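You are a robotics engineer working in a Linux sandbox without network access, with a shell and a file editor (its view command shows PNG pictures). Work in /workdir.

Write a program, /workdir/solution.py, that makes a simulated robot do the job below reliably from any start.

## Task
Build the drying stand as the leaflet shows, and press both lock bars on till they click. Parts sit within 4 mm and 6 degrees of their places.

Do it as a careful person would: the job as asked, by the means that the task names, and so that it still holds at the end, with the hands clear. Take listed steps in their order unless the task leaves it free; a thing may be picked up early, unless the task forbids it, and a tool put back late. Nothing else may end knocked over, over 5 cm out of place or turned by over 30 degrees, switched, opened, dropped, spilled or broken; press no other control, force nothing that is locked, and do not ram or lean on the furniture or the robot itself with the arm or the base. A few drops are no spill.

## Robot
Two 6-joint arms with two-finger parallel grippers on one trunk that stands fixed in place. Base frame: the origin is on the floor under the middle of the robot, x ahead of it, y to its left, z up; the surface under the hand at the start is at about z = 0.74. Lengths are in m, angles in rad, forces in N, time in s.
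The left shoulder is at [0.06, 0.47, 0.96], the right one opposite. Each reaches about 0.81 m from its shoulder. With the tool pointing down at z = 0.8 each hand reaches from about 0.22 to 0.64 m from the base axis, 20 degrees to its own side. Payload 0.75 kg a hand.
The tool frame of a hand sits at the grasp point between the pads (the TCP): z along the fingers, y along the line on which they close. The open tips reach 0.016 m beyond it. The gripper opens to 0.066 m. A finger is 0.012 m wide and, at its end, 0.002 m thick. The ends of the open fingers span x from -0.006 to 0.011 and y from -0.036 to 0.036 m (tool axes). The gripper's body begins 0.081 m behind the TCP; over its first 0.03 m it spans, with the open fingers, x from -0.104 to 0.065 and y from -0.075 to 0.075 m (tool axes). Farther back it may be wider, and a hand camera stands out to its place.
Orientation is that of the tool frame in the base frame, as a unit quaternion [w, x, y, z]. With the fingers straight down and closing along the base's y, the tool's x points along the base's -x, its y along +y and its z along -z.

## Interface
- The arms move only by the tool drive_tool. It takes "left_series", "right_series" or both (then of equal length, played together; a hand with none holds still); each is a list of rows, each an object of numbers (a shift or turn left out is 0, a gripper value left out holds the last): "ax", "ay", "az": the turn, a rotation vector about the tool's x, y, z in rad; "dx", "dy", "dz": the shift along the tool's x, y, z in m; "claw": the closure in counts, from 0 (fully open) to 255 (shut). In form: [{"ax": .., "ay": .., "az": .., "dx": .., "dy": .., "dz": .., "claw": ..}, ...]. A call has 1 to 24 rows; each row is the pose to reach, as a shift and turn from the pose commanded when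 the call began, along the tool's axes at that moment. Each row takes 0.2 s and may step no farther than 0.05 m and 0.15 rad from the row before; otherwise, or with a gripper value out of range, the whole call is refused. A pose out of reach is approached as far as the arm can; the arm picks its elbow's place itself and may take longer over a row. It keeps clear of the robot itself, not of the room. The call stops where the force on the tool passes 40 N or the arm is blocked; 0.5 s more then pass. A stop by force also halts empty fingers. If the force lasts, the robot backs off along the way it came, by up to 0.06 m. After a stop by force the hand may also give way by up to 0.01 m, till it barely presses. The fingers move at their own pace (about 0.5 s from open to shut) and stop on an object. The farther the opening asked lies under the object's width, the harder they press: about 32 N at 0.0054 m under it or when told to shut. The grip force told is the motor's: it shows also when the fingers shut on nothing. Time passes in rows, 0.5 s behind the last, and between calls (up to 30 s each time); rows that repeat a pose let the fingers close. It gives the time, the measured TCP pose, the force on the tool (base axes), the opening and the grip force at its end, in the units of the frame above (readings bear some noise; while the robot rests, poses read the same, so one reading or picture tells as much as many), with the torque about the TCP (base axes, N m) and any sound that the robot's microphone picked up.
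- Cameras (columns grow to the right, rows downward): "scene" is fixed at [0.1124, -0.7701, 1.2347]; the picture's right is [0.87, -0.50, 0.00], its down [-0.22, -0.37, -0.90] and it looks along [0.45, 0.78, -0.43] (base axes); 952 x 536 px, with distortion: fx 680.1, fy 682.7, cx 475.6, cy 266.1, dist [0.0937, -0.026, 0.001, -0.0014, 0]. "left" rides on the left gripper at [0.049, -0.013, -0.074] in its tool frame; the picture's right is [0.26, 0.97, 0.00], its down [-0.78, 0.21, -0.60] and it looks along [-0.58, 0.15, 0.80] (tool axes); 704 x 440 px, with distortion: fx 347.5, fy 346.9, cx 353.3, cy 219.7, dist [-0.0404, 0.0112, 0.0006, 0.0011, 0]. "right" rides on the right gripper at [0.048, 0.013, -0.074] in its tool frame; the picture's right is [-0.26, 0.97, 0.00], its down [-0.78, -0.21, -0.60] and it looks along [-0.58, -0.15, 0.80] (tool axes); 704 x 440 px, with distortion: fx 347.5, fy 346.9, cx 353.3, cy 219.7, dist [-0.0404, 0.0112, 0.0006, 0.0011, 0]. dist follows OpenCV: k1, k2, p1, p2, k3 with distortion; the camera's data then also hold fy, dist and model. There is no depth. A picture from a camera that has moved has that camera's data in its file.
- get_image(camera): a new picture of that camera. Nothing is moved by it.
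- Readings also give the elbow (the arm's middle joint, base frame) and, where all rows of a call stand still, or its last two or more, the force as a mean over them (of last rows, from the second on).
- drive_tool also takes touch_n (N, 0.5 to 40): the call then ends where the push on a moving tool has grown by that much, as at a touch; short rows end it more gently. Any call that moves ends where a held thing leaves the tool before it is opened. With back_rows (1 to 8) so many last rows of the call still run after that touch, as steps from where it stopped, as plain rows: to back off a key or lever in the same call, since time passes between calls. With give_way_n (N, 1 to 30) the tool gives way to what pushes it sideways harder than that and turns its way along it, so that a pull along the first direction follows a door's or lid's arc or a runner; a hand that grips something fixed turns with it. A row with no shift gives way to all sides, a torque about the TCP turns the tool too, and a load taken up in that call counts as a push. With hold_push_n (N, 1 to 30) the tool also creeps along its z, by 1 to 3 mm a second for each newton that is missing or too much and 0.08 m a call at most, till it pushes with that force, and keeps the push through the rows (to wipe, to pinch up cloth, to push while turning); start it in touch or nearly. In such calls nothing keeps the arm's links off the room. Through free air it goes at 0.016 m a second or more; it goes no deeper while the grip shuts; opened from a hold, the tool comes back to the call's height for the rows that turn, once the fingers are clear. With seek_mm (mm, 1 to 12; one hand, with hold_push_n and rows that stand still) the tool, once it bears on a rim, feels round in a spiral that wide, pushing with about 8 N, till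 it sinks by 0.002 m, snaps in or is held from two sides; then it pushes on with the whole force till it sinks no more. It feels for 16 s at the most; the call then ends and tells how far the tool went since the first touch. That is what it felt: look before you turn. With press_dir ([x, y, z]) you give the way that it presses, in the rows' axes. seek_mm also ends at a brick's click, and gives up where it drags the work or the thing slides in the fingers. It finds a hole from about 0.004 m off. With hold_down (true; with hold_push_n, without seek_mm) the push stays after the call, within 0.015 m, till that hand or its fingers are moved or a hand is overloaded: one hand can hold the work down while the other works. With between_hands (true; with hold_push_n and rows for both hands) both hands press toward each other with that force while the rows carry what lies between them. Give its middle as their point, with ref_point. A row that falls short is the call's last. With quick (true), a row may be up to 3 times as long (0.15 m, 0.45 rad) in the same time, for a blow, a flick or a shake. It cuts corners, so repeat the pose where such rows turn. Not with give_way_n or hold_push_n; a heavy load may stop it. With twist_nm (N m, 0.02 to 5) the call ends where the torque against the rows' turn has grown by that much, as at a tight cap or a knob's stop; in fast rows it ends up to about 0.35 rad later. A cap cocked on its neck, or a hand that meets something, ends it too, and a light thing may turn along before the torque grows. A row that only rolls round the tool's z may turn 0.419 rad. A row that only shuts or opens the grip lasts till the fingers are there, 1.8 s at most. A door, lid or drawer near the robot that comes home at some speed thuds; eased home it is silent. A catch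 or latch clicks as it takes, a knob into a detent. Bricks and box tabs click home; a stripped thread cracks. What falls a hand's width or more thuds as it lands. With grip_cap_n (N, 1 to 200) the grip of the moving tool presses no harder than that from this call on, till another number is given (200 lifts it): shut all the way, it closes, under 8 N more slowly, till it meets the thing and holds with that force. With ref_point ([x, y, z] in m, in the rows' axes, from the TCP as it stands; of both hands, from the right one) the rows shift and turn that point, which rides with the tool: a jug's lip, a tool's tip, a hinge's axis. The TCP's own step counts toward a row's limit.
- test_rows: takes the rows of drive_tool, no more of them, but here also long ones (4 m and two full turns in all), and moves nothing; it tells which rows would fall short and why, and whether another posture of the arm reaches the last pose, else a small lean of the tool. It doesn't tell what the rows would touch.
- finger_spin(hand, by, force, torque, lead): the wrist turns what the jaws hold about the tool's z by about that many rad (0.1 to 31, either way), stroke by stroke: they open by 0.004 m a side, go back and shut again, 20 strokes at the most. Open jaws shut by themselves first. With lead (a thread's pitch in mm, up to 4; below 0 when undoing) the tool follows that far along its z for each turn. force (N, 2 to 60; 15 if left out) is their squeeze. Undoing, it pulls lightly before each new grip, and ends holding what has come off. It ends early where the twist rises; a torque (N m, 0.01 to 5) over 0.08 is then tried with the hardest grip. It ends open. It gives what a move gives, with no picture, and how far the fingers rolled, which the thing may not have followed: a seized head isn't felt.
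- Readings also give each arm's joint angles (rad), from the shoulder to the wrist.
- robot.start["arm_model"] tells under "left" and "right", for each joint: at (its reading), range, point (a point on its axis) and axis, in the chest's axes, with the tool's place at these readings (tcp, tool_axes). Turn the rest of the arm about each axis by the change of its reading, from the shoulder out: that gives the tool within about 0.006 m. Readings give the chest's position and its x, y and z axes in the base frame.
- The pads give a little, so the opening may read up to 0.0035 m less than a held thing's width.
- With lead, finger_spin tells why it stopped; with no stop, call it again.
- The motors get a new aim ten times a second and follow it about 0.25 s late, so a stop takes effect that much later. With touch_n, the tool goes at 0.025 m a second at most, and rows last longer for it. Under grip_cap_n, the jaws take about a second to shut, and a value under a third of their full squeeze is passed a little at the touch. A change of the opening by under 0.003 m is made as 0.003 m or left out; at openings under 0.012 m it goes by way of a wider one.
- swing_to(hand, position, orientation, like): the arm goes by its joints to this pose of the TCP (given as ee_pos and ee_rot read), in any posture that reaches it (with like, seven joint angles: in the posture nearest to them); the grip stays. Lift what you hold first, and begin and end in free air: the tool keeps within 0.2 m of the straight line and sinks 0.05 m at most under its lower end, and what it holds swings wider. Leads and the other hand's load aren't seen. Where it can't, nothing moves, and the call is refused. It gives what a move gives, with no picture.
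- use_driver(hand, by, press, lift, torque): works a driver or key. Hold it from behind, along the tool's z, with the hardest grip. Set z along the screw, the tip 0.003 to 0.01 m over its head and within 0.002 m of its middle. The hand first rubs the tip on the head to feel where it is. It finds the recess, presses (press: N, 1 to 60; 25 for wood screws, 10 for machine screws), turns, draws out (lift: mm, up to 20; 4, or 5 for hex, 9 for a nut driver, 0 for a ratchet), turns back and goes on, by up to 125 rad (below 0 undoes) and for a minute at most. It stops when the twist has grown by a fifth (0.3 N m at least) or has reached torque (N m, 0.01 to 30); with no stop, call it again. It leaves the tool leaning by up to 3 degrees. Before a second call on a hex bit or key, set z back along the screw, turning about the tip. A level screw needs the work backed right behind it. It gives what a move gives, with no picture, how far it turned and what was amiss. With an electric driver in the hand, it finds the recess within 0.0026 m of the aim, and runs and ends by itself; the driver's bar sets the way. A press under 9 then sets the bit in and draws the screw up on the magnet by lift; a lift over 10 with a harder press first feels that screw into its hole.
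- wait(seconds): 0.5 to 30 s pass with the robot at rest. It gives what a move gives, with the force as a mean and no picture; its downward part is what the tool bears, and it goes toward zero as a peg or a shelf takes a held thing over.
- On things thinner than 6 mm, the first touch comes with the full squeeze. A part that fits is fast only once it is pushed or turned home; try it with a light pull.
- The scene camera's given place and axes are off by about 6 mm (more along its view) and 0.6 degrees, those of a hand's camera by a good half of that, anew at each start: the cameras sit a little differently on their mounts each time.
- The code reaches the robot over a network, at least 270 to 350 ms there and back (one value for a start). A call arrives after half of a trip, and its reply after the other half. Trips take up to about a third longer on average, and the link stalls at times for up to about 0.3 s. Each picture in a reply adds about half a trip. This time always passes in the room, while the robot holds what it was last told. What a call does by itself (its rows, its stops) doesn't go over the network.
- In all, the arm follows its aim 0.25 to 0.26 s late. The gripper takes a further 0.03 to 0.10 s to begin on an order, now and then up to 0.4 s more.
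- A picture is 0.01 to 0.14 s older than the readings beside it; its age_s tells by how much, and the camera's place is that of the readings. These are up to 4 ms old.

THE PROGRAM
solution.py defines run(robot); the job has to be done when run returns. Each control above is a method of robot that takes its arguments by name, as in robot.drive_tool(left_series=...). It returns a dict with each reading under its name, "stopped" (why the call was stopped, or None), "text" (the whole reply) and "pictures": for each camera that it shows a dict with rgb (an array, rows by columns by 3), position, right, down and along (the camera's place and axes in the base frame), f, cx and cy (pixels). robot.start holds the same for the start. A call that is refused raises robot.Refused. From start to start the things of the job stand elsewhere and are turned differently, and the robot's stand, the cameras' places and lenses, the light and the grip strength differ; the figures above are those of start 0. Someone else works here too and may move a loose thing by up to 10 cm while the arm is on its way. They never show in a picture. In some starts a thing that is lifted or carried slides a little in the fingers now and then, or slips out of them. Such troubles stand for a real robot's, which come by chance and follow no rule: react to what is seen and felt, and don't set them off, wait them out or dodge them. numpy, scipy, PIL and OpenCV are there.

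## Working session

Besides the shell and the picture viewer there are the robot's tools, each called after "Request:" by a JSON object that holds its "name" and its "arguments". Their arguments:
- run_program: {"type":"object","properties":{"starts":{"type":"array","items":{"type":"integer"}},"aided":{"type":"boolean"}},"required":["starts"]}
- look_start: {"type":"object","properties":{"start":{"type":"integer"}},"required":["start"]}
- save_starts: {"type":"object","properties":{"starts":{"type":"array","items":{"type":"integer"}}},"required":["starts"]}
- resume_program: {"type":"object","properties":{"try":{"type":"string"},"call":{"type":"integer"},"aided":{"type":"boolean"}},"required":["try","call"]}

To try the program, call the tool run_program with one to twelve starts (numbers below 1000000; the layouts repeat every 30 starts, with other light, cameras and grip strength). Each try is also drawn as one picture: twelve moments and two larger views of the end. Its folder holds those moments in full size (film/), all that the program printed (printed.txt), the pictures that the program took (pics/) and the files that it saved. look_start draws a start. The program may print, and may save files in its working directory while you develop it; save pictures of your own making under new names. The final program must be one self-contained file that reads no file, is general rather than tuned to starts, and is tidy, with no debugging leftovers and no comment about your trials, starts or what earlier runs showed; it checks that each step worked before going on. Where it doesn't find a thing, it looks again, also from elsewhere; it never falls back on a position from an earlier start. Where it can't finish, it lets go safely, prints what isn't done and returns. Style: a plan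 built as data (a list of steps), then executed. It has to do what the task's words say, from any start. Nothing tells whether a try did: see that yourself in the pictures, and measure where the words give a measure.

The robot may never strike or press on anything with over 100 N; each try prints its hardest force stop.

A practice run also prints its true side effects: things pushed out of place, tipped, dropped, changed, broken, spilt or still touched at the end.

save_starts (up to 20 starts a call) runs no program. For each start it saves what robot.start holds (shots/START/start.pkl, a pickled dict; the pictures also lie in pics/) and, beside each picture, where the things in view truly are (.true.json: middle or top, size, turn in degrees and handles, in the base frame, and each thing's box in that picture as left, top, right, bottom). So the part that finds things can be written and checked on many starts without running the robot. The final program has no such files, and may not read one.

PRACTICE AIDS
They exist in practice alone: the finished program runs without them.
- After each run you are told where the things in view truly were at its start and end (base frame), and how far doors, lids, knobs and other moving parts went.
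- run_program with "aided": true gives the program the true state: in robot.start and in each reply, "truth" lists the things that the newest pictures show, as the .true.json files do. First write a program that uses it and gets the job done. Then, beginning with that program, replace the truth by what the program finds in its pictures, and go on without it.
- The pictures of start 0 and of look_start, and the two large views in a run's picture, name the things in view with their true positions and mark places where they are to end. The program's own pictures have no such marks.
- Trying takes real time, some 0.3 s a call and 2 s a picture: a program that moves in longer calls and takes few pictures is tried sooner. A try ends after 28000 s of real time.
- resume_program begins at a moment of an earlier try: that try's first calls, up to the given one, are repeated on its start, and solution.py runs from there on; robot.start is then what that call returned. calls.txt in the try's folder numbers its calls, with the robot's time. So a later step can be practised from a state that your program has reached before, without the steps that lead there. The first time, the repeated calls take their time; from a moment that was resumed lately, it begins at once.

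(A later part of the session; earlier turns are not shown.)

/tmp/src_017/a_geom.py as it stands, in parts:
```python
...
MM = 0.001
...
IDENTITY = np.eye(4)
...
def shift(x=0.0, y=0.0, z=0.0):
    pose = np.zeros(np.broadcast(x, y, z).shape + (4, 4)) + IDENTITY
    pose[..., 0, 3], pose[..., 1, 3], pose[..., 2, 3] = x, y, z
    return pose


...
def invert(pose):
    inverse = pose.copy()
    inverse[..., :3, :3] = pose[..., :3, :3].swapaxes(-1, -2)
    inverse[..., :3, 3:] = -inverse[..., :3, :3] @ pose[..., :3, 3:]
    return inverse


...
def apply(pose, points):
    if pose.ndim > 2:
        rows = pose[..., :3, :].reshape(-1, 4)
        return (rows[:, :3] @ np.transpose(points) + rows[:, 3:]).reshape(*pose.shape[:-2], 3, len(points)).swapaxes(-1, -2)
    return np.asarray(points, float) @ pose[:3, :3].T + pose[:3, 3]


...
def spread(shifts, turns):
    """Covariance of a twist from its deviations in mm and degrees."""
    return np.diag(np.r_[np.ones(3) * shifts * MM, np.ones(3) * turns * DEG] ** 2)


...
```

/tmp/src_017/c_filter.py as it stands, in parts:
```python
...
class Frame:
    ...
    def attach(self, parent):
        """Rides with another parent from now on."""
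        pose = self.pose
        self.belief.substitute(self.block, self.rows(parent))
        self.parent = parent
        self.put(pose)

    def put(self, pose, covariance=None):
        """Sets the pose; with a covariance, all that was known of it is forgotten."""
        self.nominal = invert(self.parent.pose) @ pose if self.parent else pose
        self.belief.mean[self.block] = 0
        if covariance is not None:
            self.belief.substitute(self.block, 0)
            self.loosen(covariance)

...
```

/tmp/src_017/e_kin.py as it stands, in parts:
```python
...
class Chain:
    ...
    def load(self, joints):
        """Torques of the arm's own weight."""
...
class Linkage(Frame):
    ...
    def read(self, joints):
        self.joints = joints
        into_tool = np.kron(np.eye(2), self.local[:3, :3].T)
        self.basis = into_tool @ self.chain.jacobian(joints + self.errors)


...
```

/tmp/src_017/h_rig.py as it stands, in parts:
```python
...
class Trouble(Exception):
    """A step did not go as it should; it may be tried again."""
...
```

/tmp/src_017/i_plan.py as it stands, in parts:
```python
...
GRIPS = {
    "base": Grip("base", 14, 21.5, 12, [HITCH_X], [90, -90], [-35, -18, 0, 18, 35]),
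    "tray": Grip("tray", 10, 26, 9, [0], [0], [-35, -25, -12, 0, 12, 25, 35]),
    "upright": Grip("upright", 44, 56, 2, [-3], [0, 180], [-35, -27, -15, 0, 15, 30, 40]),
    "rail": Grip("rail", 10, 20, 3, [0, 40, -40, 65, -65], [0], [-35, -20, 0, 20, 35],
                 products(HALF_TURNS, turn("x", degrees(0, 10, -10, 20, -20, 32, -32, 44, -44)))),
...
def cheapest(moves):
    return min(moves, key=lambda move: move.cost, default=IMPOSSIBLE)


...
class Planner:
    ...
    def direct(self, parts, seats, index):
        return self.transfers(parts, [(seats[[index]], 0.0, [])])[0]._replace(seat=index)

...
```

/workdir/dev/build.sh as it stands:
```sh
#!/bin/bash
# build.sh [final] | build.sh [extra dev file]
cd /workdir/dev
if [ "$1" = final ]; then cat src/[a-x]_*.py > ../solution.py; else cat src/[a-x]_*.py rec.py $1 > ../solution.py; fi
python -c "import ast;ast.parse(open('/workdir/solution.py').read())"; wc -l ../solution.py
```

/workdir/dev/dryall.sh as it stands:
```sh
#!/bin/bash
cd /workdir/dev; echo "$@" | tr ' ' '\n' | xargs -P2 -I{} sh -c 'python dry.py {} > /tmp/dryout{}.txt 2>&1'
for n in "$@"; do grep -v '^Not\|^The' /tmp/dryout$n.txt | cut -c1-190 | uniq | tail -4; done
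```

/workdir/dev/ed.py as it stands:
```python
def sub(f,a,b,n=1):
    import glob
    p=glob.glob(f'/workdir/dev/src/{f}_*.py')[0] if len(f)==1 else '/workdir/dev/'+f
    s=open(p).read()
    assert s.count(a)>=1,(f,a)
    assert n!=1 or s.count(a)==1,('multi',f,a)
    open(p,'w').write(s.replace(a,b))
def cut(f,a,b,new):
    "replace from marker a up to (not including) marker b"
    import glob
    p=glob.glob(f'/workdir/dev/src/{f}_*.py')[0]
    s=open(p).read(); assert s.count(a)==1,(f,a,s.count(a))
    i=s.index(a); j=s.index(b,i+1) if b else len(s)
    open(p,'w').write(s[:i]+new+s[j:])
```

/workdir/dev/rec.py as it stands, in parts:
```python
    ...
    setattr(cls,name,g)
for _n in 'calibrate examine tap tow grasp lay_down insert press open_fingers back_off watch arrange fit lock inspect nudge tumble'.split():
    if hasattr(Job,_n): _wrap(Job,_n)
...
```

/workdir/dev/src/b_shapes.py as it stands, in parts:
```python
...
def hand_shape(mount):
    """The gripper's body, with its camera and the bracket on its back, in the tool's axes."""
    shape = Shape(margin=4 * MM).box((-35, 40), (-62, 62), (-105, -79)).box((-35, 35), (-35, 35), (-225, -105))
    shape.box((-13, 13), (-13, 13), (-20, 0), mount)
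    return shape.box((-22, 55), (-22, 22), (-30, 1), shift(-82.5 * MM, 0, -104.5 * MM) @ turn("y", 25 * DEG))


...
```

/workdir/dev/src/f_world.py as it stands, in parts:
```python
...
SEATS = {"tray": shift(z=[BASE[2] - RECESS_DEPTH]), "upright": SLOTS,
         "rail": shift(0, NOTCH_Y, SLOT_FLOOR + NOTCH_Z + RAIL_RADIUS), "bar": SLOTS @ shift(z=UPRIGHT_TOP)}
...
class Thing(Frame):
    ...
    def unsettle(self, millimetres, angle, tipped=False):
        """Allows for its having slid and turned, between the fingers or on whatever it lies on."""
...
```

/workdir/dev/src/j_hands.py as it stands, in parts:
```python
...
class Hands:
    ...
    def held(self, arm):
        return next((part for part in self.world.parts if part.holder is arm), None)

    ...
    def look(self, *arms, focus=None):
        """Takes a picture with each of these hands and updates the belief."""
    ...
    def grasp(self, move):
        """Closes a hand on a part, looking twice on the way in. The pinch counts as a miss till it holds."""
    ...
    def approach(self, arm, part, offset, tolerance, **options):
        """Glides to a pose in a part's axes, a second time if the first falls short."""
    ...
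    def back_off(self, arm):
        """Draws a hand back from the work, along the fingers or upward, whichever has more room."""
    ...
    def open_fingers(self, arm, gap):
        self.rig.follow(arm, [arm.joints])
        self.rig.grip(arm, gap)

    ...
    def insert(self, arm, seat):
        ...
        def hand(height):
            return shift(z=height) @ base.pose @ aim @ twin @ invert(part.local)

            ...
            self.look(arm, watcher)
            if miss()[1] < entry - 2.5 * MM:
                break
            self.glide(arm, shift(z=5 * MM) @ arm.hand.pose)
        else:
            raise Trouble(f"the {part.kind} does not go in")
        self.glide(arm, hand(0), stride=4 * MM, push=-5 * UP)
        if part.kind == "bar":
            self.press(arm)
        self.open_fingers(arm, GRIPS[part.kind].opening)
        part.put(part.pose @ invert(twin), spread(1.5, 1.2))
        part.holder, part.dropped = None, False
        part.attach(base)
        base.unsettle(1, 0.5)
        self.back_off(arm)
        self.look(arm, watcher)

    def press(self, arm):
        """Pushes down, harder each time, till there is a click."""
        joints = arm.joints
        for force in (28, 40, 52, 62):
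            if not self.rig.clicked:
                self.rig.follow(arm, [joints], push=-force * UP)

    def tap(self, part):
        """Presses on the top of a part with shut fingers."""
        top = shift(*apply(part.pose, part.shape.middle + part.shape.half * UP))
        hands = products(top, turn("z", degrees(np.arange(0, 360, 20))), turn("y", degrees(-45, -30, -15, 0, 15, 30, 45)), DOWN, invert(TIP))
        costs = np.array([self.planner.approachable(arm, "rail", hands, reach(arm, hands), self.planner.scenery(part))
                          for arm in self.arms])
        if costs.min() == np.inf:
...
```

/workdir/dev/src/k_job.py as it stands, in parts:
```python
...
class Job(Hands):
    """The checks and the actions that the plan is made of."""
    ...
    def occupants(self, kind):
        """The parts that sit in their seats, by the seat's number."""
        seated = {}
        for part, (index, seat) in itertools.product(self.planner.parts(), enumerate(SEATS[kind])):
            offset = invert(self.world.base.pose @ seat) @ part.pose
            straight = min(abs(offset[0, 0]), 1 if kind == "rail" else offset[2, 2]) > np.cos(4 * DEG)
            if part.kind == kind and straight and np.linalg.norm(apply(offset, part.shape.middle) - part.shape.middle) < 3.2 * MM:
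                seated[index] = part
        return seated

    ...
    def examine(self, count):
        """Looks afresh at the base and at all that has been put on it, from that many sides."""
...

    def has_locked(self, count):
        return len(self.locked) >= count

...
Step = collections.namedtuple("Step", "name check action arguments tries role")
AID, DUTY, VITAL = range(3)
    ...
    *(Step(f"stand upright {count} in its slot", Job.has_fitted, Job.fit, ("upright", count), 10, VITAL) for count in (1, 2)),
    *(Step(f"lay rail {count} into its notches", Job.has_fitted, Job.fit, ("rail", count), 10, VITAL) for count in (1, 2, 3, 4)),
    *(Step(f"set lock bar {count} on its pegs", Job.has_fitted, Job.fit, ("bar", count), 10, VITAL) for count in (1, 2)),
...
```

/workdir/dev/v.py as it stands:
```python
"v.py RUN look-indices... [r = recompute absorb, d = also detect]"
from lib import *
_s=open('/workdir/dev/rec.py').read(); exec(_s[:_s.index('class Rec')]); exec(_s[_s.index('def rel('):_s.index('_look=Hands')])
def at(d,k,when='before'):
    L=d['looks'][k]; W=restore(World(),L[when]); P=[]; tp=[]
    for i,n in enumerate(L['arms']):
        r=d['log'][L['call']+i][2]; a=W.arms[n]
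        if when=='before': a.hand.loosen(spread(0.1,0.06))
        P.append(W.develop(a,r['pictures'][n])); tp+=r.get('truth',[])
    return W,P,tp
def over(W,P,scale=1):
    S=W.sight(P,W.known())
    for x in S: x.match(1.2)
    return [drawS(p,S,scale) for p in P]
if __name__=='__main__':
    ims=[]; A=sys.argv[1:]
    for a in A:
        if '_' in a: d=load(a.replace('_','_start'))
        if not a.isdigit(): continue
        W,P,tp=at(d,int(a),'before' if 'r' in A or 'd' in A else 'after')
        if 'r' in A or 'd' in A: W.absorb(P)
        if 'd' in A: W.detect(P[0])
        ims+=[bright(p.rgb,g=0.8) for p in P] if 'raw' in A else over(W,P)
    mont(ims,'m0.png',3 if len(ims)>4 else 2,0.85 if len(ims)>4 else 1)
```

```bash
cd /workdir/dev && cat dry.py; cat src/e_kin.py | sed -n 1,200p
```

```text
"kinematic dry run with true poses and no pictures"
from lib import *
import lib
exec(open('/workdir/dev/rec.py').read(),vars(lib))
class Dry:
    class Refused(Exception): pass
    def __init__(s,n):
        s.start=pickle.load(open(f'/workdir/shots/{n%100}/start.pkl','rb')); s.r={k:v for k,v in s.start.items() if k!='pictures'}; s.cmd={}; s.r['text']=''; s.r['stopped']=None
    def go(s,h,T):
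        ch=Chain(1 if h=='right' else -1); q,_=ch.solve(T)
        q=q+SOFTNESS*ch.load(q); s.r[h+'_joint angles']=np.insert(q,2,0); s.r[h+'_ee_pos']=ch.tool(q)[:3,3]; s.cmd[h]=T
    def swing_to(s,hand,position,orientation,like):
        T=shift(*position); T[:3,:3]=Rotation.from_quat(np.roll(orientation,-1)).as_matrix(); s.go(hand,T); return dict(s.r)
    def drive_tool(s,**k):
        s.r['text']=''
        for h in ('left','right'):
            rows=k.get(h+'_series')
            if rows:
                s.r['clock']+=0.2*len(rows)+0.9; r=rows[-1]; s.go(h,s.cmd[h]@from_twist([r[x] for x in 'dx dy dz ax ay az'.split()]))
                if 'claw' in r: s.r[h+'_finger_gap']=0.066*(1-r['claw']/255) if r['claw']<255 else s.width; s.r[h+'_finger_force']=33*(r['claw']==255)
        return dict(s.r)
def main(n):
    D=Dry(n); R=lib._R[0]=lib.Rec(D)
    def look(self,*arms,**kw):
        for a in arms: self.world.lenses.setdefault(a,Picture(D.start['pictures'][a.name],a.camera))
        if n>=100 and not R.looks:
            g=np.random.default_rng(n); B=self.world.belief
            for a in self.arms:
                i=np.r_[a.root.block,a.linkage.block]; B.mean[i]=g.multivariate_normal(np.zeros(12),B.cov[np.ix_(i,i)]*0.6)
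                a.set_joints(a.joints)
        R.looks.append(0); return [None],[]
    Hands.look=look
    World.detect=lambda W,p,*a:true_world(n%100,W) if not W.board.found else None
    Job.press=lambda self,arm:setattr(self.rig,'clicked',not self.held(arm))
    def grasp(self,m): D.width=GRIPS[m.part.kind].width; return GR(self,m)
    Job.grasp=grasp
    t0=time.time(); lib._run(R); open(f'/tmp/dry{n}.txt','w').write('\n'.join(R.ev))
    pickle.dump(lib.snap(R.job.world),open(f'/tmp/dry{n}.pkl','wb'))
    import resource; print(n,'cpu %.0f MB %d robot %.0f'%(time.time()-t0,resource.getrusage(0).ru_maxrss/1024,R.clock),xyy(R.job.world.base.pose),' '.join('%s:%s%s'%(e.split()[4][0],e.split()[5][:3],e.split()[7]) if ' grasp ' in e else '>' for e in R.ev if ' grasp ' in e or ' lay_down ' in e),flush=True)
GR=Job.grasp; _af=Rig.aim_for; Rig.aim_for=staticmethod(lambda arm,j,lean=0.,push=None:_af(arm,j,lean))
if __name__=='__main__':
    for n in map(int,sys.argv[1:]): main(n)
# --------------------------------------------------------------------------
# The arms' geometry and reading errors
# --------------------------------------------------------------------------

UPPER_ARM, FOREARM, WRIST_TO_TCP = 0.30585, 0.3, 0.1997
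ELBOW_CRANK = 0.19595
JOINT_LOW = np.array([-3.05, -1.81, 0.035, -3.05, -1.83, -2.96])
JOINT_HIGH = np.array([3.05, 1.22, 3.1, 3.05, 2.19, 2.96])
WIDEST_GAP = 66 * MM
TIP = shift(2.5 * MM, 0, 16 * MM)
DOWN = turn("y", np.pi)
WORK_MIDDLE = shift(0.4, 0, 0.9)


def camera_pose(position, right, along):
    pose = shift(*position)
    forward = unit(np.array(along, float))
    down = unit(np.cross(forward, right))
    pose[:3, :3] = np.c_[np.cross(down, forward), down, forward]
    return pose


def stretch(span):
    """The strain of having the wrist this far from the shoulder."""
    return np.interp(span, [0.52, 0.565, 0.592, 0.6], [0, 0.5, 3, 9], right=np.inf)


class Chain:
    """Kinematics of one arm, elbow up and wrist bent forward; side is 1 on the right."""

    def __init__(self, side):
        self.side = side
        self.shoulder = np.array([0.06, -0.47 * side, 0.96])

    def links(self, joints):
        """Poses of the upper arm, the forearm, the wrist and the tool."""
        waist, shoulder, elbow, roll, bend, spin = np.moveaxis(joints, -1, 0)
        upper = shift(*self.shoulder) @ turn("z", self.side * waist) @ turn("y", shoulder + ELBOW_CRANK)
        fore = upper @ shift(z=UPPER_ARM) @ turn("y", elbow - ELBOW_CRANK)
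        wrist = fore @ shift(z=FOREARM) @ turn("z", self.side * roll) @ turn("y", bend)
        return upper, fore, wrist, wrist @ shift(z=WRIST_TO_TCP) @ turn("z", self.side * spin)

    def tool(self, joints):
        return self.links(joints)[3]

    def axes(self, joints):
        upper, fore, wrist, tool = (link[:3] for link in self.links(joints))
        points = np.array([upper[:, 3]] * 2 + [fore[:, 3]] + [wrist[:, 3]] * 3 + [tool[:, 3]])
        return points, np.array([self.side * UP, upper[:, 1], upper[:, 1],
                                 self.side * fore[:, 2], wrist[:, 1], self.side * tool[:, 2]])

    def jacobian(self, joints):
        """Motion of the TCP along the world's axes for each joint."""
        points, axes = self.axes(joints)
        return np.r_[np.cross(axes, points[6] - points[:6]).T, axes.T]

    def load(self, joints):
        """Torques of the arm's own weight."""
        points, axes = self.axes(joints)
        torques = np.zeros(6)
        for mass, link, share in [(1.6, 2, 0.65), (1.5, 3, 0.65), (1.4, 6, 0.4)]:
            centre = points[link - 1] + share * (points[link] - points[link - 1])
            torques[:link] += dot(np.cross(centre - points[:link], -9.81 * mass * UP), axes[:link])
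        return torques

    def solve(self, poses):
        """Joint angles for tool poses, and their strain: infinite where out of reach."""
        x, y, z = np.moveaxis(poses[..., :3, 3] - WRIST_TO_TCP * poses[..., :3, 2] - self.shoulder, -1, 0)
        span, slope = np.sqrt(x * x + y * y + z * z), np.arctan2(np.hypot(x, y), z)
        inner, outer = (np.arccos(np.clip((near ** 2 + span ** 2 - far ** 2) / (2 * near * span), -1, 1))
                        for near, far in [(UPPER_ARM, FOREARM), (FOREARM, UPPER_ARM)])
        rest = turn("y", -slope - outer) @ turn("z", -np.arctan2(y, x)) @ poses
        bend = np.arccos(np.clip(rest[..., 2, 2], -1, 1))
        joints = np.stack([self.side * np.arctan2(y, x), slope - inner - ELBOW_CRANK, inner + outer + ELBOW_CRANK,
                           self.side * np.arctan2(rest[..., 1, 2], rest[..., 0, 2]), bend,
                           self.side * np.arctan2(rest[..., 2, 1], -rest[..., 2, 0])], -1)
        room = np.minimum(joints - JOINT_LOW, JOINT_HIGH - joints).min(-1)
        strain = stretch(span) + np.interp(bend, [0.15, 0.35, 0.7], [3, 0.5, 0]) + np.interp(room, [0.05, 0.3], [3, 0])
        return joints, np.where((bend > 0.15) & (room > 0.05), strain, np.inf)


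class Linkage(Frame):
    """The tool's frame in the arm's root; its unknowns are the joints' reading errors."""

    def __init__(self, belief, chain, root):
        super().__init__(belief, invert(root.nominal), np.eye(6) * 0.03 ** 2, root)
        self.chain = chain
        self.joints = np.zeros(6)
        self.cached = None, None

    @property
    def errors(self):
        return self.belief.mean[self.block]

    @property
    def local(self):
        joints = self.joints + self.errors
        if self.cached[0] != joints.tobytes():
            self.cached = joints.tobytes(), self.nominal @ self.chain.tool(joints)
        return self.cached[1]

    def read(self, joints):
        self.joints = joints
        into_tool = np.kron(np.eye(2), self.local[:3, :3].T)
        self.basis = into_tool @ self.chain.jacobian(joints + self.errors)


class ArmModel:
    """Where an arm's links, fingers and camera truly are, given its readings."""

    WOBBLE = spread(0.7, 0.15)

    def __init__(self, belief, name):
        side = 1 if name == "right" else -1
        self.name, self.belief, self.chain = name, belief, Chain(side)
        self.root = Frame(belief, WORK_MIDDLE, spread(20, 1.7))
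        self.linkage = Linkage(belief, self.chain, self.root)
        mount = camera_pose([0.0483, side * 0.013, -0.0738], [-side * 0.2564, 0.9666, 0], [-0.5762, -side * 0.153, 0.8028])
        self.flange = Frame(belief, IDENTITY, spread(1.0, 0.3), self.linkage)
        self.hand = Frame(belief, IDENTITY, self.WOBBLE, self.flange, hand_shape(mount))
        self.camera = Frame(belief, mount, spread(np.array([2.5, 2.5, 3.5]), 0.3), self.hand)
        self.fingers = [Frame(belief, IDENTITY, parent=self.hand, shape=finger_shape(sign)) for sign in (1, -1)]
        self.links = [Frame(belief, IDENTITY, parent=self.root, shape=shape) for shape in link_shapes()]
        self.bodies = [*self.links, self.hand, *self.fingers]
        self.gap = WIDEST_GAP
        # Over the table, the errors of root and joints nearly cancel at the fingertips.
        self.linkage.read(self.chain.solve(shift(0.4, -0.15 * side, 0.87) @ DOWN)[0])
        belief.measure(self.hand.rows()[:3], np.zeros(3), np.full(3, (6 * MM) ** 2))

    @property
    def joints(self):
        return self.linkage.joints

    @property
    def shoulder(self):
        return apply(self.root.pose @ self.linkage.nominal, self.chain.shoulder)

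    def set_joints(self, joints):
        """Takes a reading; what the error model leaves out fades with the way travelled."""
        kept = np.exp(-np.linalg.norm(joints - self.joints) / 1.0)
        block = self.hand.block
        self.belief.mean[block] *= kept
        self.belief.cov[block] *= kept
        self.belief.cov[:, block] *= kept
        self.hand.loosen((1 - kept ** 2) * self.WOBBLE)
        self.linkage.read(joints)
        for link, pose in zip(self.links, self.chain.links(joints + self.linkage.errors)):
            link.nominal = self.linkage.nominal @ pose

    def set_gap(self, gap):
        self.gap = gap
        for finger, sign in zip(self.fingers, (1, -1)):
            finger.nominal = shift(y=sign * gap / 2)

    def solve(self, poses):
        """The readings at which the hand truly has these poses, and their strain."""
        tools = poses @ invert(self.flange.local @ self.hand.local)
        joints, strain = self.chain.solve(self.root.nominal @ invert(self.root.pose) @ tools)
        return joints - self.linkage.errors, strain

    def poses(self, joints, gap):
        """True poses of the arm's bodies at these readings."""
        root = self.root.pose @ self.linkage.nominal
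        upper, fore, _, tool = (root @ link for link in self.chain.links(joints + self.linkage.errors))
        hand = tool @ (self.flange.local @ self.hand.local)
        return [upper, fore, hand, hand @ shift(y=gap / 2), hand @ shift(y=-gap / 2)]
```

```bash
cd /workdir/dev && python - <<'E'
from ed import *
sub('b','(-35, 40), (-62, 62), (-105, -79)','(-35, 40), (-71, 71), (-105, -79)')
sub('j','''            self.press(arm)
        self.open_fingers(arm, GRIPS[part.kind].opening)
        part.put(part.pose @ invert(twin), spread(1.5, 1.2))
        part.holder, part.dropped = None, False
        part.attach(base)
        base.unsettle(1, 0.5)
        self.back_off(arm)
        self.look(arm, watcher)
''','''            self.press(arm)
        self.release(arm, twin)
        self.look(arm, watcher)

    def release(self, arm, twin=IDENTITY):
        """Lets go of a part that sits on the stand."""
        part, base = self.held(arm), self.world.base
        self.open_fingers(arm, GRIPS[part.kind].opening)
        part.put(part.pose @ invert(twin), spread(1.5, 1.2))
        part.holder, part.dropped = None, False
        part.attach(base)
        base.unsettle(1, 0.5)
        self.back_off(arm)

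    def slide(self, move):
        """Pinches a rail where it lies in its notches, and slides it to the middle of the stand."""
        arm, base = move.arm, self.world.base
        self.grasp(move)
        into = invert(base.pose)
        self.approach(arm, base, shift(-(into @ move.part.pose)[0, 3], 0, 1 * MM) @ into @ arm.hand.pose, 1 * MM, stride=2 * MM)
        self.release(arm)
''')
sub('k','''            if part.kind == kind and straight and np.linalg.norm(apply(offset, part.shape.middle) - part.shape.middle) < 3.2 * MM:
''','''            miss = (apply(offset, part.shape.middle) - part.shape.middle) * [0.4 if kind == "rail" else 1, 1, 1]
            if part.kind == kind and straight and np.linalg.norm(miss) < 3.2 * MM:
''')
sub('k','''        """The parts that sit in their seats, by the seat's number."""''','''        """The parts that sit in their seats, by the seat's number. A rail has play along its notches."""''')
sub('k','''    def has_locked(self, count):''','''    def slid_rails(self):
        """The seats whose rails lie off the middle, judged more strictly while no bar is on."""
        limit = 3.8 * MM if self.occupants("bar") else 2.2 * MM
        return {index: rail for index, rail in self.occupants("rail").items()
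                if abs((invert(self.world.base.pose) @ rail.pose)[0, 3]) > limit}

    def is_centred(self):
        return not self.slid_rails()

    def centre(self):
        seats = self.world.base.pose @ SEATS["rail"]
        move = cheapest([self.planner.direct([rail], seats, index) for index, rail in self.slid_rails().items()])
        if move.cost == np.inf:
            raise Trouble("no hand can reach the rail")
        self.inspected = False
        self.slide(move)
        self.examine(1)

    def has_locked(self, count):''')
sub('k','''    *(Step(f"lay rail {count}''','''    Step("keep the laid rails centred", Job.is_centred, Job.centre, (), 8, DUTY),
    *(Step(f"lay rail {count}''')
sub('rec.py','tap tow grasp','tap tow slide set_down grasp')
E
./build.sh; (time ./dryall.sh $(seq 100 129)) > /tmp/dryall.txt 2>&1 &
sleep 570; cat /tmp/dryall.txt; ls -t /tmp/dryout1*.txt | head -2
```

```text
2441 ../solution.py
100 cpu 46 MB 306 robot 616 (0.540 -0.082 -110) r:tra5.6 r:bas24.1 r:bas21.6 r:upr1.8 r:upr3.3 > r:upr1.1 r:rai3.1 l:rai4.8 l:rai2.3 l:rai1.9 l:bar2.2 r:bar0.4
101 cpu 40 MB 300 robot 611 (0.517 -0.060 -115) r:bas3.5 r:bas0.9 r:tra0.4 r:upr1.5 r:upr2.1 > r:upr0.7 r:rai2.6 l:rai2.0 l:rai1.7 l:rai1.0 l:bar2.5 r:bar0.5
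102 cpu 19 MB 292 robot 581 (0.483 -0.040 -90) r:tra0.7 r:upr0.6 r:upr2.4 > l:upr0.6 l:rai1.4 l:rai1.1 l:rai0.9 l:rai0.7 l:bar1.0 r:bar0.5
103 cpu 18 MB 291 robot 516 (0.483 -0.040 -90) r:tra0.6 r:upr0.6 r:upr2.5 > l:upr0.6 l:rai1.0 l:rai1.0 l:rai0.7 l:rai0.6 l:bar0.7 r:bar0.5
104 cpu 17 MB 292 robot 572 (0.533 0.060 -90) l:tra0.9 r:upr0.6 r:upr3.1 > l:upr0.9 l:rai1.0 l:rai0.5 l:rai0.4 l:rai0.3 r:bar1.1 l:bar0.5
105 cpu 40 MB 283 robot 548 (0.440 -0.080 -1) r:tra3.4 r:bas13.3 r:upr0.6 r:upr2.0 > r:upr0.6 l:rai2.1 l:rai1.5 l:rai1.0 l:rai1.0 r:bar1.2 r:bar0.9
106 cpu 41 MB 280 robot 620 (0.349 -0.029 177) r:tra2.2 r:bas9.9 r:upr1.4 r:upr1.9 > r:upr0.6 l:rai0.4 l:rai0.2 l:rai0.1 l:rai0.1 r:bar2.1 r:bar2.2
107 cpu 24 MB 292 robot 604 (0.483 -0.140 -90) r:tra-0.0 r:upr0.6 r:upr1.2 r:rai0.6 r:rai1.0 r:rai1.8 r:rai3.5 r:bar1.8 r:bar0.2
108 cpu 19 MB 293 robot 561 (0.483 0.010 -90) l:tra2.0 r:upr0.6 r:upr2.5 > l:upr0.9 l:rai1.3 l:rai0.9 l:rai0.7 l:rai0.6 l:bar0.9 r:bar0.9
109 cpu 22 MB 292 robot 584 (0.483 -0.040 -90) r:tra0.6 r:upr0.6 r:upr2.4 > l:upr0.6 l:rai1.4 l:rai1.0 l:rai0.8 l:rai0.6 l:bar1.0 r:bar0.5
110 cpu 51 MB 307 robot 591 (0.540 -0.082 -110) r:tra5.4 r:bas24.0 r:bas21.5 r:upr1.6 r:upr3.2 > r:upr0.7 r:rai3.1 l:rai4.9 l:rai2.3 l:rai1.8 l:bar2.4 r:bar0.4
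111 cpu 23 MB 292 robot 577 (0.533 0.060 -90) l:tra1.3 r:upr1.1 r:upr2.8 > l:upr0.9 l:rai1.0 l:rai0.6 l:rai0.5 l:rai0.3 r:bar1.6 l:bar0.4
112 cpu 95 MB 296 robot 623 (0.473 -0.115 -27) r:tra5.0 r:bas25.4 r:bas22.3 r:bas18.1 r:upr0.7 r:upr3.3 > r:upr1.0 l:rai3.1 l:rai2.3 l:rai1.6 l:rai2.6 r:bar1.2 r:bar1.2
113 cpu 71 MB 295 robot 688 (0.455 0.070 12) l:tra1.4 l:bas15.5 l:bas11.3 l:bas10.0 r:upr1.6 l:upr1.0 r:upr4.1 > r:upr1.6 l:rai0.4 l:rai0.2 l:rai0.1 l:rai0.1 l:bar1.1 r:bar0.9
114 cpu 20 MB 292 robot 618 (0.486 -0.090 -90) r:tra0.4 r:upr0.9 r:upr2.1 r:rai1.4 l:rai1.7 l:rai1.2 l:rai1.1 r:bar1.9 > l:bar0.7 r:bar0.9
115 cpu 18 MB 292 robot 553 (0.483 -0.040 -90) r:tra0.6 r:upr0.6 r:upr2.4 > l:upr0.6 l:rai1.1 l:rai1.0 l:rai0.7 l:rai0.5 l:bar0.7 r:bar0.4
116 cpu 33 MB 304 robot 586 (0.513 -0.079 -100) r:tra0.8 r:bas15.8 r:upr1.3 r:upr2.3 r:rai2.6 l:rai2.2 l:rai1.5 l:rai1.1 l:bar1.2 r:bar0.3
117 cpu 17 MB 292 robot 502 (0.483 -0.040 -90) r:tra0.6 r:upr1.0 r:upr2.0 l:rai1.5 l:rai1.1 l:rai0.9 l:rai0.6 l:bar0.9 r:bar0.3
118 cpu 35 MB 274 robot 613 (0.515 -0.089 81) r:tra0.5 r:upr1.6 r:upr2.0 > r:upr0.6 r:rai1.8 l:rai2.5 l:rai2.2 l:rai1.6 r:bar2.5 > l:bar1.5 r:bar1.2
119 cpu 19 MB 293 robot 577 (0.483 -0.040 -90) r:tra0.6 r:upr0.6 r:upr2.4 > l:upr0.6 l:rai1.4 l:rai1.0 l:rai0.9 l:rai0.6 l:bar1.0 r:bar0.3
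120 cpu 19 MB 295 robot 557 (0.483 -0.040 -90) r:tra0.5 r:upr0.6 r:upr2.4 > l:upr0.6 l:rai1.3 l:rai1.0 l:rai0.6 l:rai0.5 l:bar0.9 r:bar0.5
121 cpu 17 MB 291 robot 573 (0.483 -0.040 -90) r:tra0.6 r:upr0.6 r:upr2.4 > l:upr0.6 l:rai1.6 l:rai1.1 l:rai0.9 l:rai0.7 l:bar1.6 r:bar0.4
122 cpu 18 MB 292 robot 591 (0.533 -0.040 -90) r:tra2.8 r:upr0.7 r:upr2.6 > l:upr1.0 l:rai2.3 l:rai1.8 l:rai1.5 l:rai1.2 l:bar1.0 r:bar0.6
123 cpu 23 MB 291 robot 634 (0.483 -0.140 -90) r:tra-0.0 r:upr0.6 r:upr1.2 r:rai0.6 r:rai0.9 r:rai1.3 l:rai2.7 r:bar1.7 > r:bar0.5 r:bar0.2
124 cpu 17 MB 292 robot 562 (0.483 0.060 -90) l:tra0.6 r:upr0.6 r:upr2.6 > l:upr0.6 l:rai0.5 l:rai0.3 l:rai0.3 l:rai0.2 r:bar1.9 l:bar0.4
125 cpu 52 MB 301 robot 621 (0.425 -0.000 176) l:tra1.1 l:bas13.0 r:upr2.3 r:upr1.9 > r:upr0.6 l:rai0.5 l:rai0.3 l:rai0.2 l:rai0.1 l:bar4.4 r:bar2.2
126 cpu 46 MB 280 robot 563 (0.350 -0.091 180) r:tra0.3 r:bas11.4 r:upr0.6 r:upr1.9 > r:upr0.6 r:rai0.6 r:rai1.6 l:rai0.4 l:rai0.3 r:bar2.2 l:bar2.6
127 cpu 20 MB 292 robot 658 (0.483 -0.090 -90) r:tra0.3 r:upr0.6 r:upr2.3 > l:upr0.7 r:rai1.2 l:rai1.7 l:rai1.4 l:rai1.0 r:bar1.8 > l:bar0.6 r:bar0.5
128 cpu 17 MB 292 robot 566 (0.483 -0.040 -90) r:tra0.6 r:upr0.6 r:upr2.5 > l:upr0.6 l:rai1.4 l:rai1.0 l:rai0.8 l:rai0.6 l:bar1.0 r:bar0.5
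129 cpu 65 MB 293 robot 618 (0.436 -0.113 158) r:tra0.3 r:bas11.8 r:bas9.2 r:upr0.6 r:upr2.1 > r:upr0.6 r:rai1.5 r:rai1.7 l:rai1.2 l:rai0.9 r:bar0.4 r:bar0.8

real	8m38.082s
user	15m9.136s
sys	0m50.915s
/tmp/dryout129.txt
/tmp/dryout127.txt
```

```bash
cd /workdir/dev; cat mkres.py; python mkres.py 018_142 58
```

```text
"mkres.py RUN look [extra.py]: build solution.py that resumes after that look"
import sys,pickle,base64,zlib,subprocess
nm=sys.argv[1].replace('_','_start'); d=pickle.load(open(f'/workdir/runs/{nm}/log.pkl','rb')); L=d['looks'][int(sys.argv[2])]
s='''
import base64 as _b, zlib as _z
_S=_pickle.loads(_z.decompress(_b.b64decode(%r)))
_i2=Job.__init__
def _i3(self,robot):
    _i2(self,robot); restore(self.world,_S); self.rig.take(self.rig.reply)
    for a in self.arms:
        self.pictures_taken[a]=9; self.views[a.name]=[IDENTITY]*3; self.surprises[a.name]=0; self.rig.photograph(a)
    self.arranged|={("tray",),("upright","rail","bar")}
Job.__init__=_i3
'''%base64.b64encode(zlib.compress(pickle.dumps(L['after'])))
if len(sys.argv)>3: s+=open(sys.argv[3]).read()
open('/tmp/res.py','w').write(s); subprocess.run(['./build.sh','/tmp/res.py']); print('resume',nm,'call',L['call']+len(L['arms'])-1)
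2451 ../solution.py
resume 018_start142 call 283
```

Request:
{"name": "resume_program", "arguments": {"try": "018_start142", "call": 283}}

```text
start 142: the program ran to its end; ended at 782 s after 89 calls; force stops 0; side effects: none; picture: runs/019_start142/film.png
truly, at the start (base frame, m): bamboo stand base middle [0.533, -0.04, 0.758], turned -90.0 degrees; drip tray middle [0.368, -0.04, 0.76], turned -88.0 degrees; stand upright middle [0.375, -0.248, 0.752], turned 2.0 degrees; stand upright middle [0.571, -0.248, 0.752], turned 2.0 degrees; bamboo rail middle [0.453, 0.219, 0.756], turned 0.0 degrees; bamboo rail middle [0.453, 0.185, 0.756], turned 0.0 degrees; bamboo rail middle [0.472, 0.257, 0.748], turned -2.0 degrees; bamboo rail middle [0.453, 0.117, 0.756], turned 0.0 degrees; lock bar middle [0.368, 0.076, 0.753], turned -90.0 degrees; lock bar middle [0.368, -0.156, 0.753], turned -90.0 degrees; yellow t-shirt middle [0.521, 0.399, 0.772], its own corners (two of the hem, then the upper outer ends) [[0.442, 0.395, 0.741], [0.514, 0.403, 0.741], [0.57, 0.301, 0.741], [0.466, 0.476, 0.741]], the middle of its top edge [0.605, 0.377, 0.745], 20% lying open; stand parts board middle [0.473, -0.04, 0.748], turned -90.0 degrees
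truly, at the end (base frame, m): bamboo stand base middle [0.533, -0.04, 0.758], turned -90.0 degrees; drip tray middle [0.532, -0.04, 0.779], turned -90.0 degrees; stand upright middle [0.533, -0.14, 0.834], turned 90.0 degrees; stand upright middle [0.533, 0.061, 0.834], turned -90.0 degrees; bamboo rail middle [0.517, -0.041, 0.9], turned -90.0 degrees; bamboo rail middle [0.549, -0.04, 0.9], turned -90.0 degrees; bamboo rail middle [0.485, -0.04, 0.9], turned -90.0 degrees; bamboo rail middle [0.581, -0.039, 0.9], turned -90.0 degrees; lock bar middle [0.533, 0.061, 0.916], turned -90.0 degrees; lock bar middle [0.533, -0.14, 0.916], turned -90.0 degrees; yellow t-shirt middle [0.521, 0.399, 0.772], its own corners (two of the hem, then the upper outer ends) [[0.442, 0.395, 0.741], [0.514, 0.403, 0.741], [0.57, 0.301, 0.741], [0.466, 0.476, 0.741]], the middle of its top edge [0.605, 0.377, 0.745], 20% lying open
truly, parts that move: blue mailer right front ear turns from 90 (shut) to 0 (open) degrees: -0 at the start, -0 to -0 on the way, -0 at the end
```

```bash
cd /workdir/dev && head -24 ../runs/019_start142/events.txt | cut -c1-170; tail -1 ../runs/019_start142/events.txt; for s in 121 132 147 144; do echo == $s; grep -v '^ *$' ../runs/018_start$s/printed.txt | cut -c1-150 | uniq; grep -A7 "left the tool" ../runs/018_start$s/events.txt | cut -c1-140; done
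```

```text
c4 L0 t604 slide right rail#9 cost 0.4 lean 34 roll 10
c4 L0 t604 grasp right rail#9 cost 0.4 lean 34 roll 10
c6 L0 t609   look r 0.8s upr2:0.46/14 
c7 L1 t613     glide err [-1.5 -0.3 -1.8] F [-4. -4. -2.] gap 19.8 
c8 L1 t613   look r 0.3s  
c9 L2 t616     glide err [-0.3  0.9  0.3] F [-6. -3.  0.] gap 19.8 
c10 L2 t618     glide err [ 0.1 -0.6 -0.2] F [5. 4. 0.] gap 13.9 
c12 L2 t621     glide err [ 0.6  1.2 -0.1] F [ 9.  6. -0.] gap 8.8 rai[1.2 -1.0 0.5|-0.6 0.0 0.3]
c13 L2 t622     glide err [ 1.2  0.1 -0.1] F [ 4.  4. -0.] gap 8.8 rai[0.1 -1.7 0.5|-0.6 0.1 0.2]
c13 L2 t622 open_fingers right 0.02
c15 L2 t625 back_off right
c16 L2 t628     glide err [-0.   0.1  0.5] F [-3. -1. -2.] gap 19.8 
c16 L2 t628 examine 1
c19 L2 t636   look l 0.5s  
c19 L3 t636 grasp left bar#4 cost 0.9 lean -38 roll 0
c22 L3 t644   look l 0.6s rai7:0.41/12 rai8:0.49/13 
c23 L4 t648     glide err [-0.3  0.8 -0.2] F [ 0.  1. -2.] gap 25.9 
c24 L4 t648   look l 0.3s  
c25 L5 t650     glide err [-0.3 -0.2 -0.4] F [-0.  4. -1.] gap 25.9 
c26 L5 t652     glide err [-2.6 -0.2 -0.3] F [-0.  2. -1.] gap 20.0 
c27 L5 t653     glide err [-0.9 -1.6  0.6] F [ 1. -6. -2.] gap 20.0 
c29 L5 t657     glide err [ 0.1  0.4 -1.4] F [ 2. -3. -2.] gap 14.9 bar[15.1 165.4 -150.8|0.2 0.1 0.1]
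c30 L5 t659     glide err [1.  0.2 0.3] F [ 0. -1. -2.] gap 14.9 bar[15.0 195.2 -109.7|0.3 -0.1 0.1]
c30 L5 t659 insert left [0.1   0.    0.164]
c89 L17 t782 END tra[0.1 1.1 -0.2|0.6 -0.2 0.1] upr[0.6 0.1 -0.5|0.2 0.2 -0.0] upr[-0.3 -0.2 -0.5|0.3 -0.1 0.3] bar[1.2 -0.6 -0.7|0.3 -0.1 -0.0] bar[-0.1 -0.7 -0.6|0.3 1.5 -0.0] rai[0.8 -0.5 -0.2|-0.4 0.3 -0.2] rai[-0.2 -1.9 -0.9|-0.3 -0.1 0.3] rai[-1.1 -1.5 -0.7|-0.3 -0.1 0.3] rai[0.5 -1.3 -0.8|-0.8 0.2 0.1]
== 121
set lock bar 1 on its pegs: the bar is not between the fingers
The stand is built, and both lock bars have clicked.
c314 L67 t688 STOP stopped in row 5 (left hand): the held thing left the tool; the commanded pose is now the measured one
c315 L67 t689     glide err [-0.2  0.3 -1.8] F [-2.  3. -1.] gap 0.0 
c315 L67 t689 back_off left
c316 L67 t692     glide err [ 0.8  1.  -1.6] F [ 2. -3. -2.] gap 0.0 
c318 L67 t696   look l 0.3s   LOST:bar
c318 L68 t696   FOUND bar[-121.  118.   -0.]
c318 L68 t696 grasp left bar#5 cost 5.0 lean -15 roll -0
c320 L68 t702   look l 0.2s  
== 132
stand upright 1 in its slot: the upright is not between the fingers
lay rail 2 into its notches: the rail is not between the fingers
The stand is built, and both lock bars have clicked.
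c117 L25 t313 STOP stopped in row 5 (right hand): the held thing left the tool; the commanded pose is now the measured one
c118 L25 t314     glide err [-0.9 -0.2 -1.1] F [ 8.  2. -1.] gap 0.0 
c118 L25 t314 back_off right
c119 L25 t317     glide err [-0.8  0.4  0.6] F [ 3.  2. -1.] gap 0.0 
c122 L25 t327   look r 0.2s   LOST:upright
c122 L26 t327   FOUND upright[-172. -208.    6.]
c122 L26 t327 grasp right upright#2 cost 0.7 lean 30 roll 0
c124 L26 t332   look r 0.2s  
--
c275 L56 t642 STOP stopped in row 7 (left hand): the held thing left the tool; the commanded pose is now the measured one
c276 L56 t643     glide err [-1.7 -0.  -0.9] F [ 1. -1. -2.] gap 0.0 
c276 L56 t643 back_off left
c277 L56 t646     glide err [ 0.  -0.7  0.4] F [-0.  1. -1.] gap 0.0 
c280 L56 t654   look l 0.2s   LOST:rail
c280 L57 t654   FOUND rail[-51. 207.   9.]
c280 L57 t654 grasp right rail#6 cost 3.6 lean 17 roll -32
c283 L57 t664   look r 0.6s rai9:0.52/79 
== 147
lay the tray into the base: the tray is not between the fingers
stand upright 2 in its slot: the upright is not between the fingers
The stand is built, and both lock bars have clicked.
c45 L14 t126 STOP stopped in row 7 (right hand): the held thing left the tool; the commanded pose is now the measured one
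c46 L14 t127     glide err [ 0.6 -0.9 -0.5] F [ 0.  2. -1.] gap 0.0 
c46 L14 t127 back_off right
c47 L14 t130     glide err [-0.8  1.2  0.6] F [4. 7. 1.] gap 0.0 
c50 L14 t139   look r 0.6s rai9:0.51/32  LOST:tray
c50 L15 t139   FOUND tray[-104.   11.    0.]
c50 L15 t139 grasp right tray#1 cost 0.2 lean 12 roll -0
c52 L15 t145   look r 0.8s rai6:0.45/136 rai7:0.55/135 rai8:0.46/139 
--
c118 L29 t273 STOP stopped in row 5 (right hand): the held thing left the tool; the commanded pose is now the measured one
c119 L29 t274     glide err [-1.1 -0.5 -0.1] F [ 1.  0. -1.] gap 0.0 
c119 L29 t274 back_off right
c120 L29 t277     glide err [-1.   0.1  0.3] F [0. 0. 0.] gap 0.0 
c123 L29 t286   look r 0.2s   LOST:upright
c123 L30 t286   FOUND upright[-181. -208.    6.]
c123 L30 t286 grasp right upright#3 cost 0.7 lean 40 roll 0
c125 L30 t290   look r 0.2s  
== 144
stand upright 1 in its slot: the upright is not between the fingers
stand upright 1 in its slot: the upright is not where it was
stand upright 2 in its slot: the upright is not where it was
lay rail 4 into its notches: the rail sits badly under other parts
Not done: lay rail 4 into its notches
c85 L20 t202 STOP stopped in row 7 (left hand): the held thing left the tool; the commanded pose is now the measured one
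c85 L20 t202 SOUND thud
c86 L20 t203     glide err [ 0.9  1.3 -0.3] F [-1.  0. -2.] gap 0.0 
c86 L20 t203 back_off left
c87 L20 t206     glide err [0.8 0.5 0.7] F [ 3. -2.  0.] gap 0.0 
c91 L20 t218   look r 0.2s   LOST:upright
c91 L21 t218   FOUND upright[-148.  -53.    6.]
c91 L21 t218 back_off left
```

```bash
cd /workdir/dev && python - <<'E'
from v import *
import glob,re
for f in sorted(glob.glob('../runs/01[0-8]_*/events.txt')):
    ev=open(f).read().split('\n'); idx=[i for i,e in enumerate(ev) if 'STOP' in e and 'left the tool' in e]
    if not idx: continue
    d=load(f.split('/')[2])
    for i in idx:
        c=int(ev[i].split()[0][1:]); r=d['log'][c][2]; h='left' if '(left hand' in ev[i] else 'right'
        g=[e for e in ev[:i] if ' grasp ' in e][-1]
        print(f.split('/')[2],g.split()[5],'z %.3f'%r[h+'_ee_pos'][2],r.get('heard'))
E
python v.py 017_104 5 6 7 8 9 10 raw; cat ../runs/017_start104/events.txt | grep -v glide | cut -c1-120 | head -40
```

```text
011_start13 base#0 z 0.811 None
011_start24 bar#4 z 0.825 None
012_start30 upright#2 z 0.806 None
012_start43 upright#2 z 0.839 None
012_start46 tray#1 z 0.825 None
013_start65 upright#2 z 0.777 None
013_start66 bar#5 z 0.821 None
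013_start85 upright#2 z 0.780 None
015_start115 rail#7 z 0.925 None
015_start119 tray#1 z 0.858 None
015_start90 bar#5 z 0.826 None
018_start120 upright#2 z 0.864 None
018_start121 bar#5 z 0.831 None
018_start132 upright#2 z 0.822 None
018_start132 rail#6 z 0.829 None
018_start142 rail#7 z 0.933 None
018_start144 upright#2 z 0.824 thud
018_start147 tray#1 z 0.838 None
018_start147 upright#3 z 0.781 None
c4 L0 t489 grasp left bar#5 cost 2.1 lean -15 roll 0
c6 L0 t497   look l 0.2s  
c8 L1 t500   look l 0.1s  
c14 L2 t511 lay_down left   [-0.004  0.     0.009]
c17 L2 t519   look l 0.2s bar5:0.87/80 bar[-82.9 182.7 -115.3|9.1 55.4 -14.0]
c18 L3 t523 open_fingers left 0.026000000000000002
c20 L3 t525 back_off left
c22 L3 t528   look l 0.3s  
c26 L4 t541   look l 0.3s  
c26 L5 t541 grasp right bar#5 cost 1.9 lean 0 roll 0
c30 L5 t554   look r 0.2s  
c32 L6 t557   look r 0.1s  
c38 L7 t569 lay_down right   [-0.004  0.     0.009]
c41 L7 t578   look r 0.2s bar5:0.83/55 bar[-106.8 181.2 -114.1|0.2 55.9 0.1]
c42 L8 t582 open_fingers right 0.026000000000000002
c44 L8 t585 back_off right
c46 L8 t588   look r 0.5s  
c49 L9 t597   look r 0.2s  
c49 L10 t597 grasp right bar#5 cost 1.3 lean 38 roll 0
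c52 L10 t603   look r 0.4s  
c54 L11 t606   look r 0.2s  
c60 L12 t618 lay_down right   [-0.004  0.     0.009]
c60 L12 t618 TROUBLE the bar can't be put down as it is held
c60 L12 t618 Traceback (most recent call last):
  File "solution.py", line 2379, in run
    try: _run(R)
         ~~~~^^^
  File "solution.py", line 2399, in _run
    job.put_aside(move.arm,shift(-4*MM,0,9*MM)@turn('y',56*DEG))
    ~~~~~~~~~~~~~^^^^^^^^^^^^^^^^^^^^^^^^^^^^^^^^^^^^^^^^^^^^^^^
  File "solution.py", line 2038, in put_aside
    self.lay_down(arm, spots, np.interp(rooms, [6 * MM, 30 * MM], [2, 0]), tipping)
    ~~~~~~~~~~~~~^^^^^^^^^^^^^^^^^^^^^^^^^^^^^^^^^^^^^^^^^^^^^^^^^^^^^^^^^^^^^^^^^^
  File "solution.py", line 2342, in g
    try: return f(self,*a,**k)
                ~^^^^^^^^^^^^^
  File "solution.py", line 2023, in lay_down
    goal, twin = self.placing(arm, goals @ tipping, goal_costs)
                 ~~~~~~~~~~~~^^^^^^^^^^^^^^^^^^^^^^^^^^^^^^^^^^
  File "solution.py", line 2016, in placing
```

```bash
cd /workdir/dev && ./build.sh
```

```text
2441 ../solution.py
```

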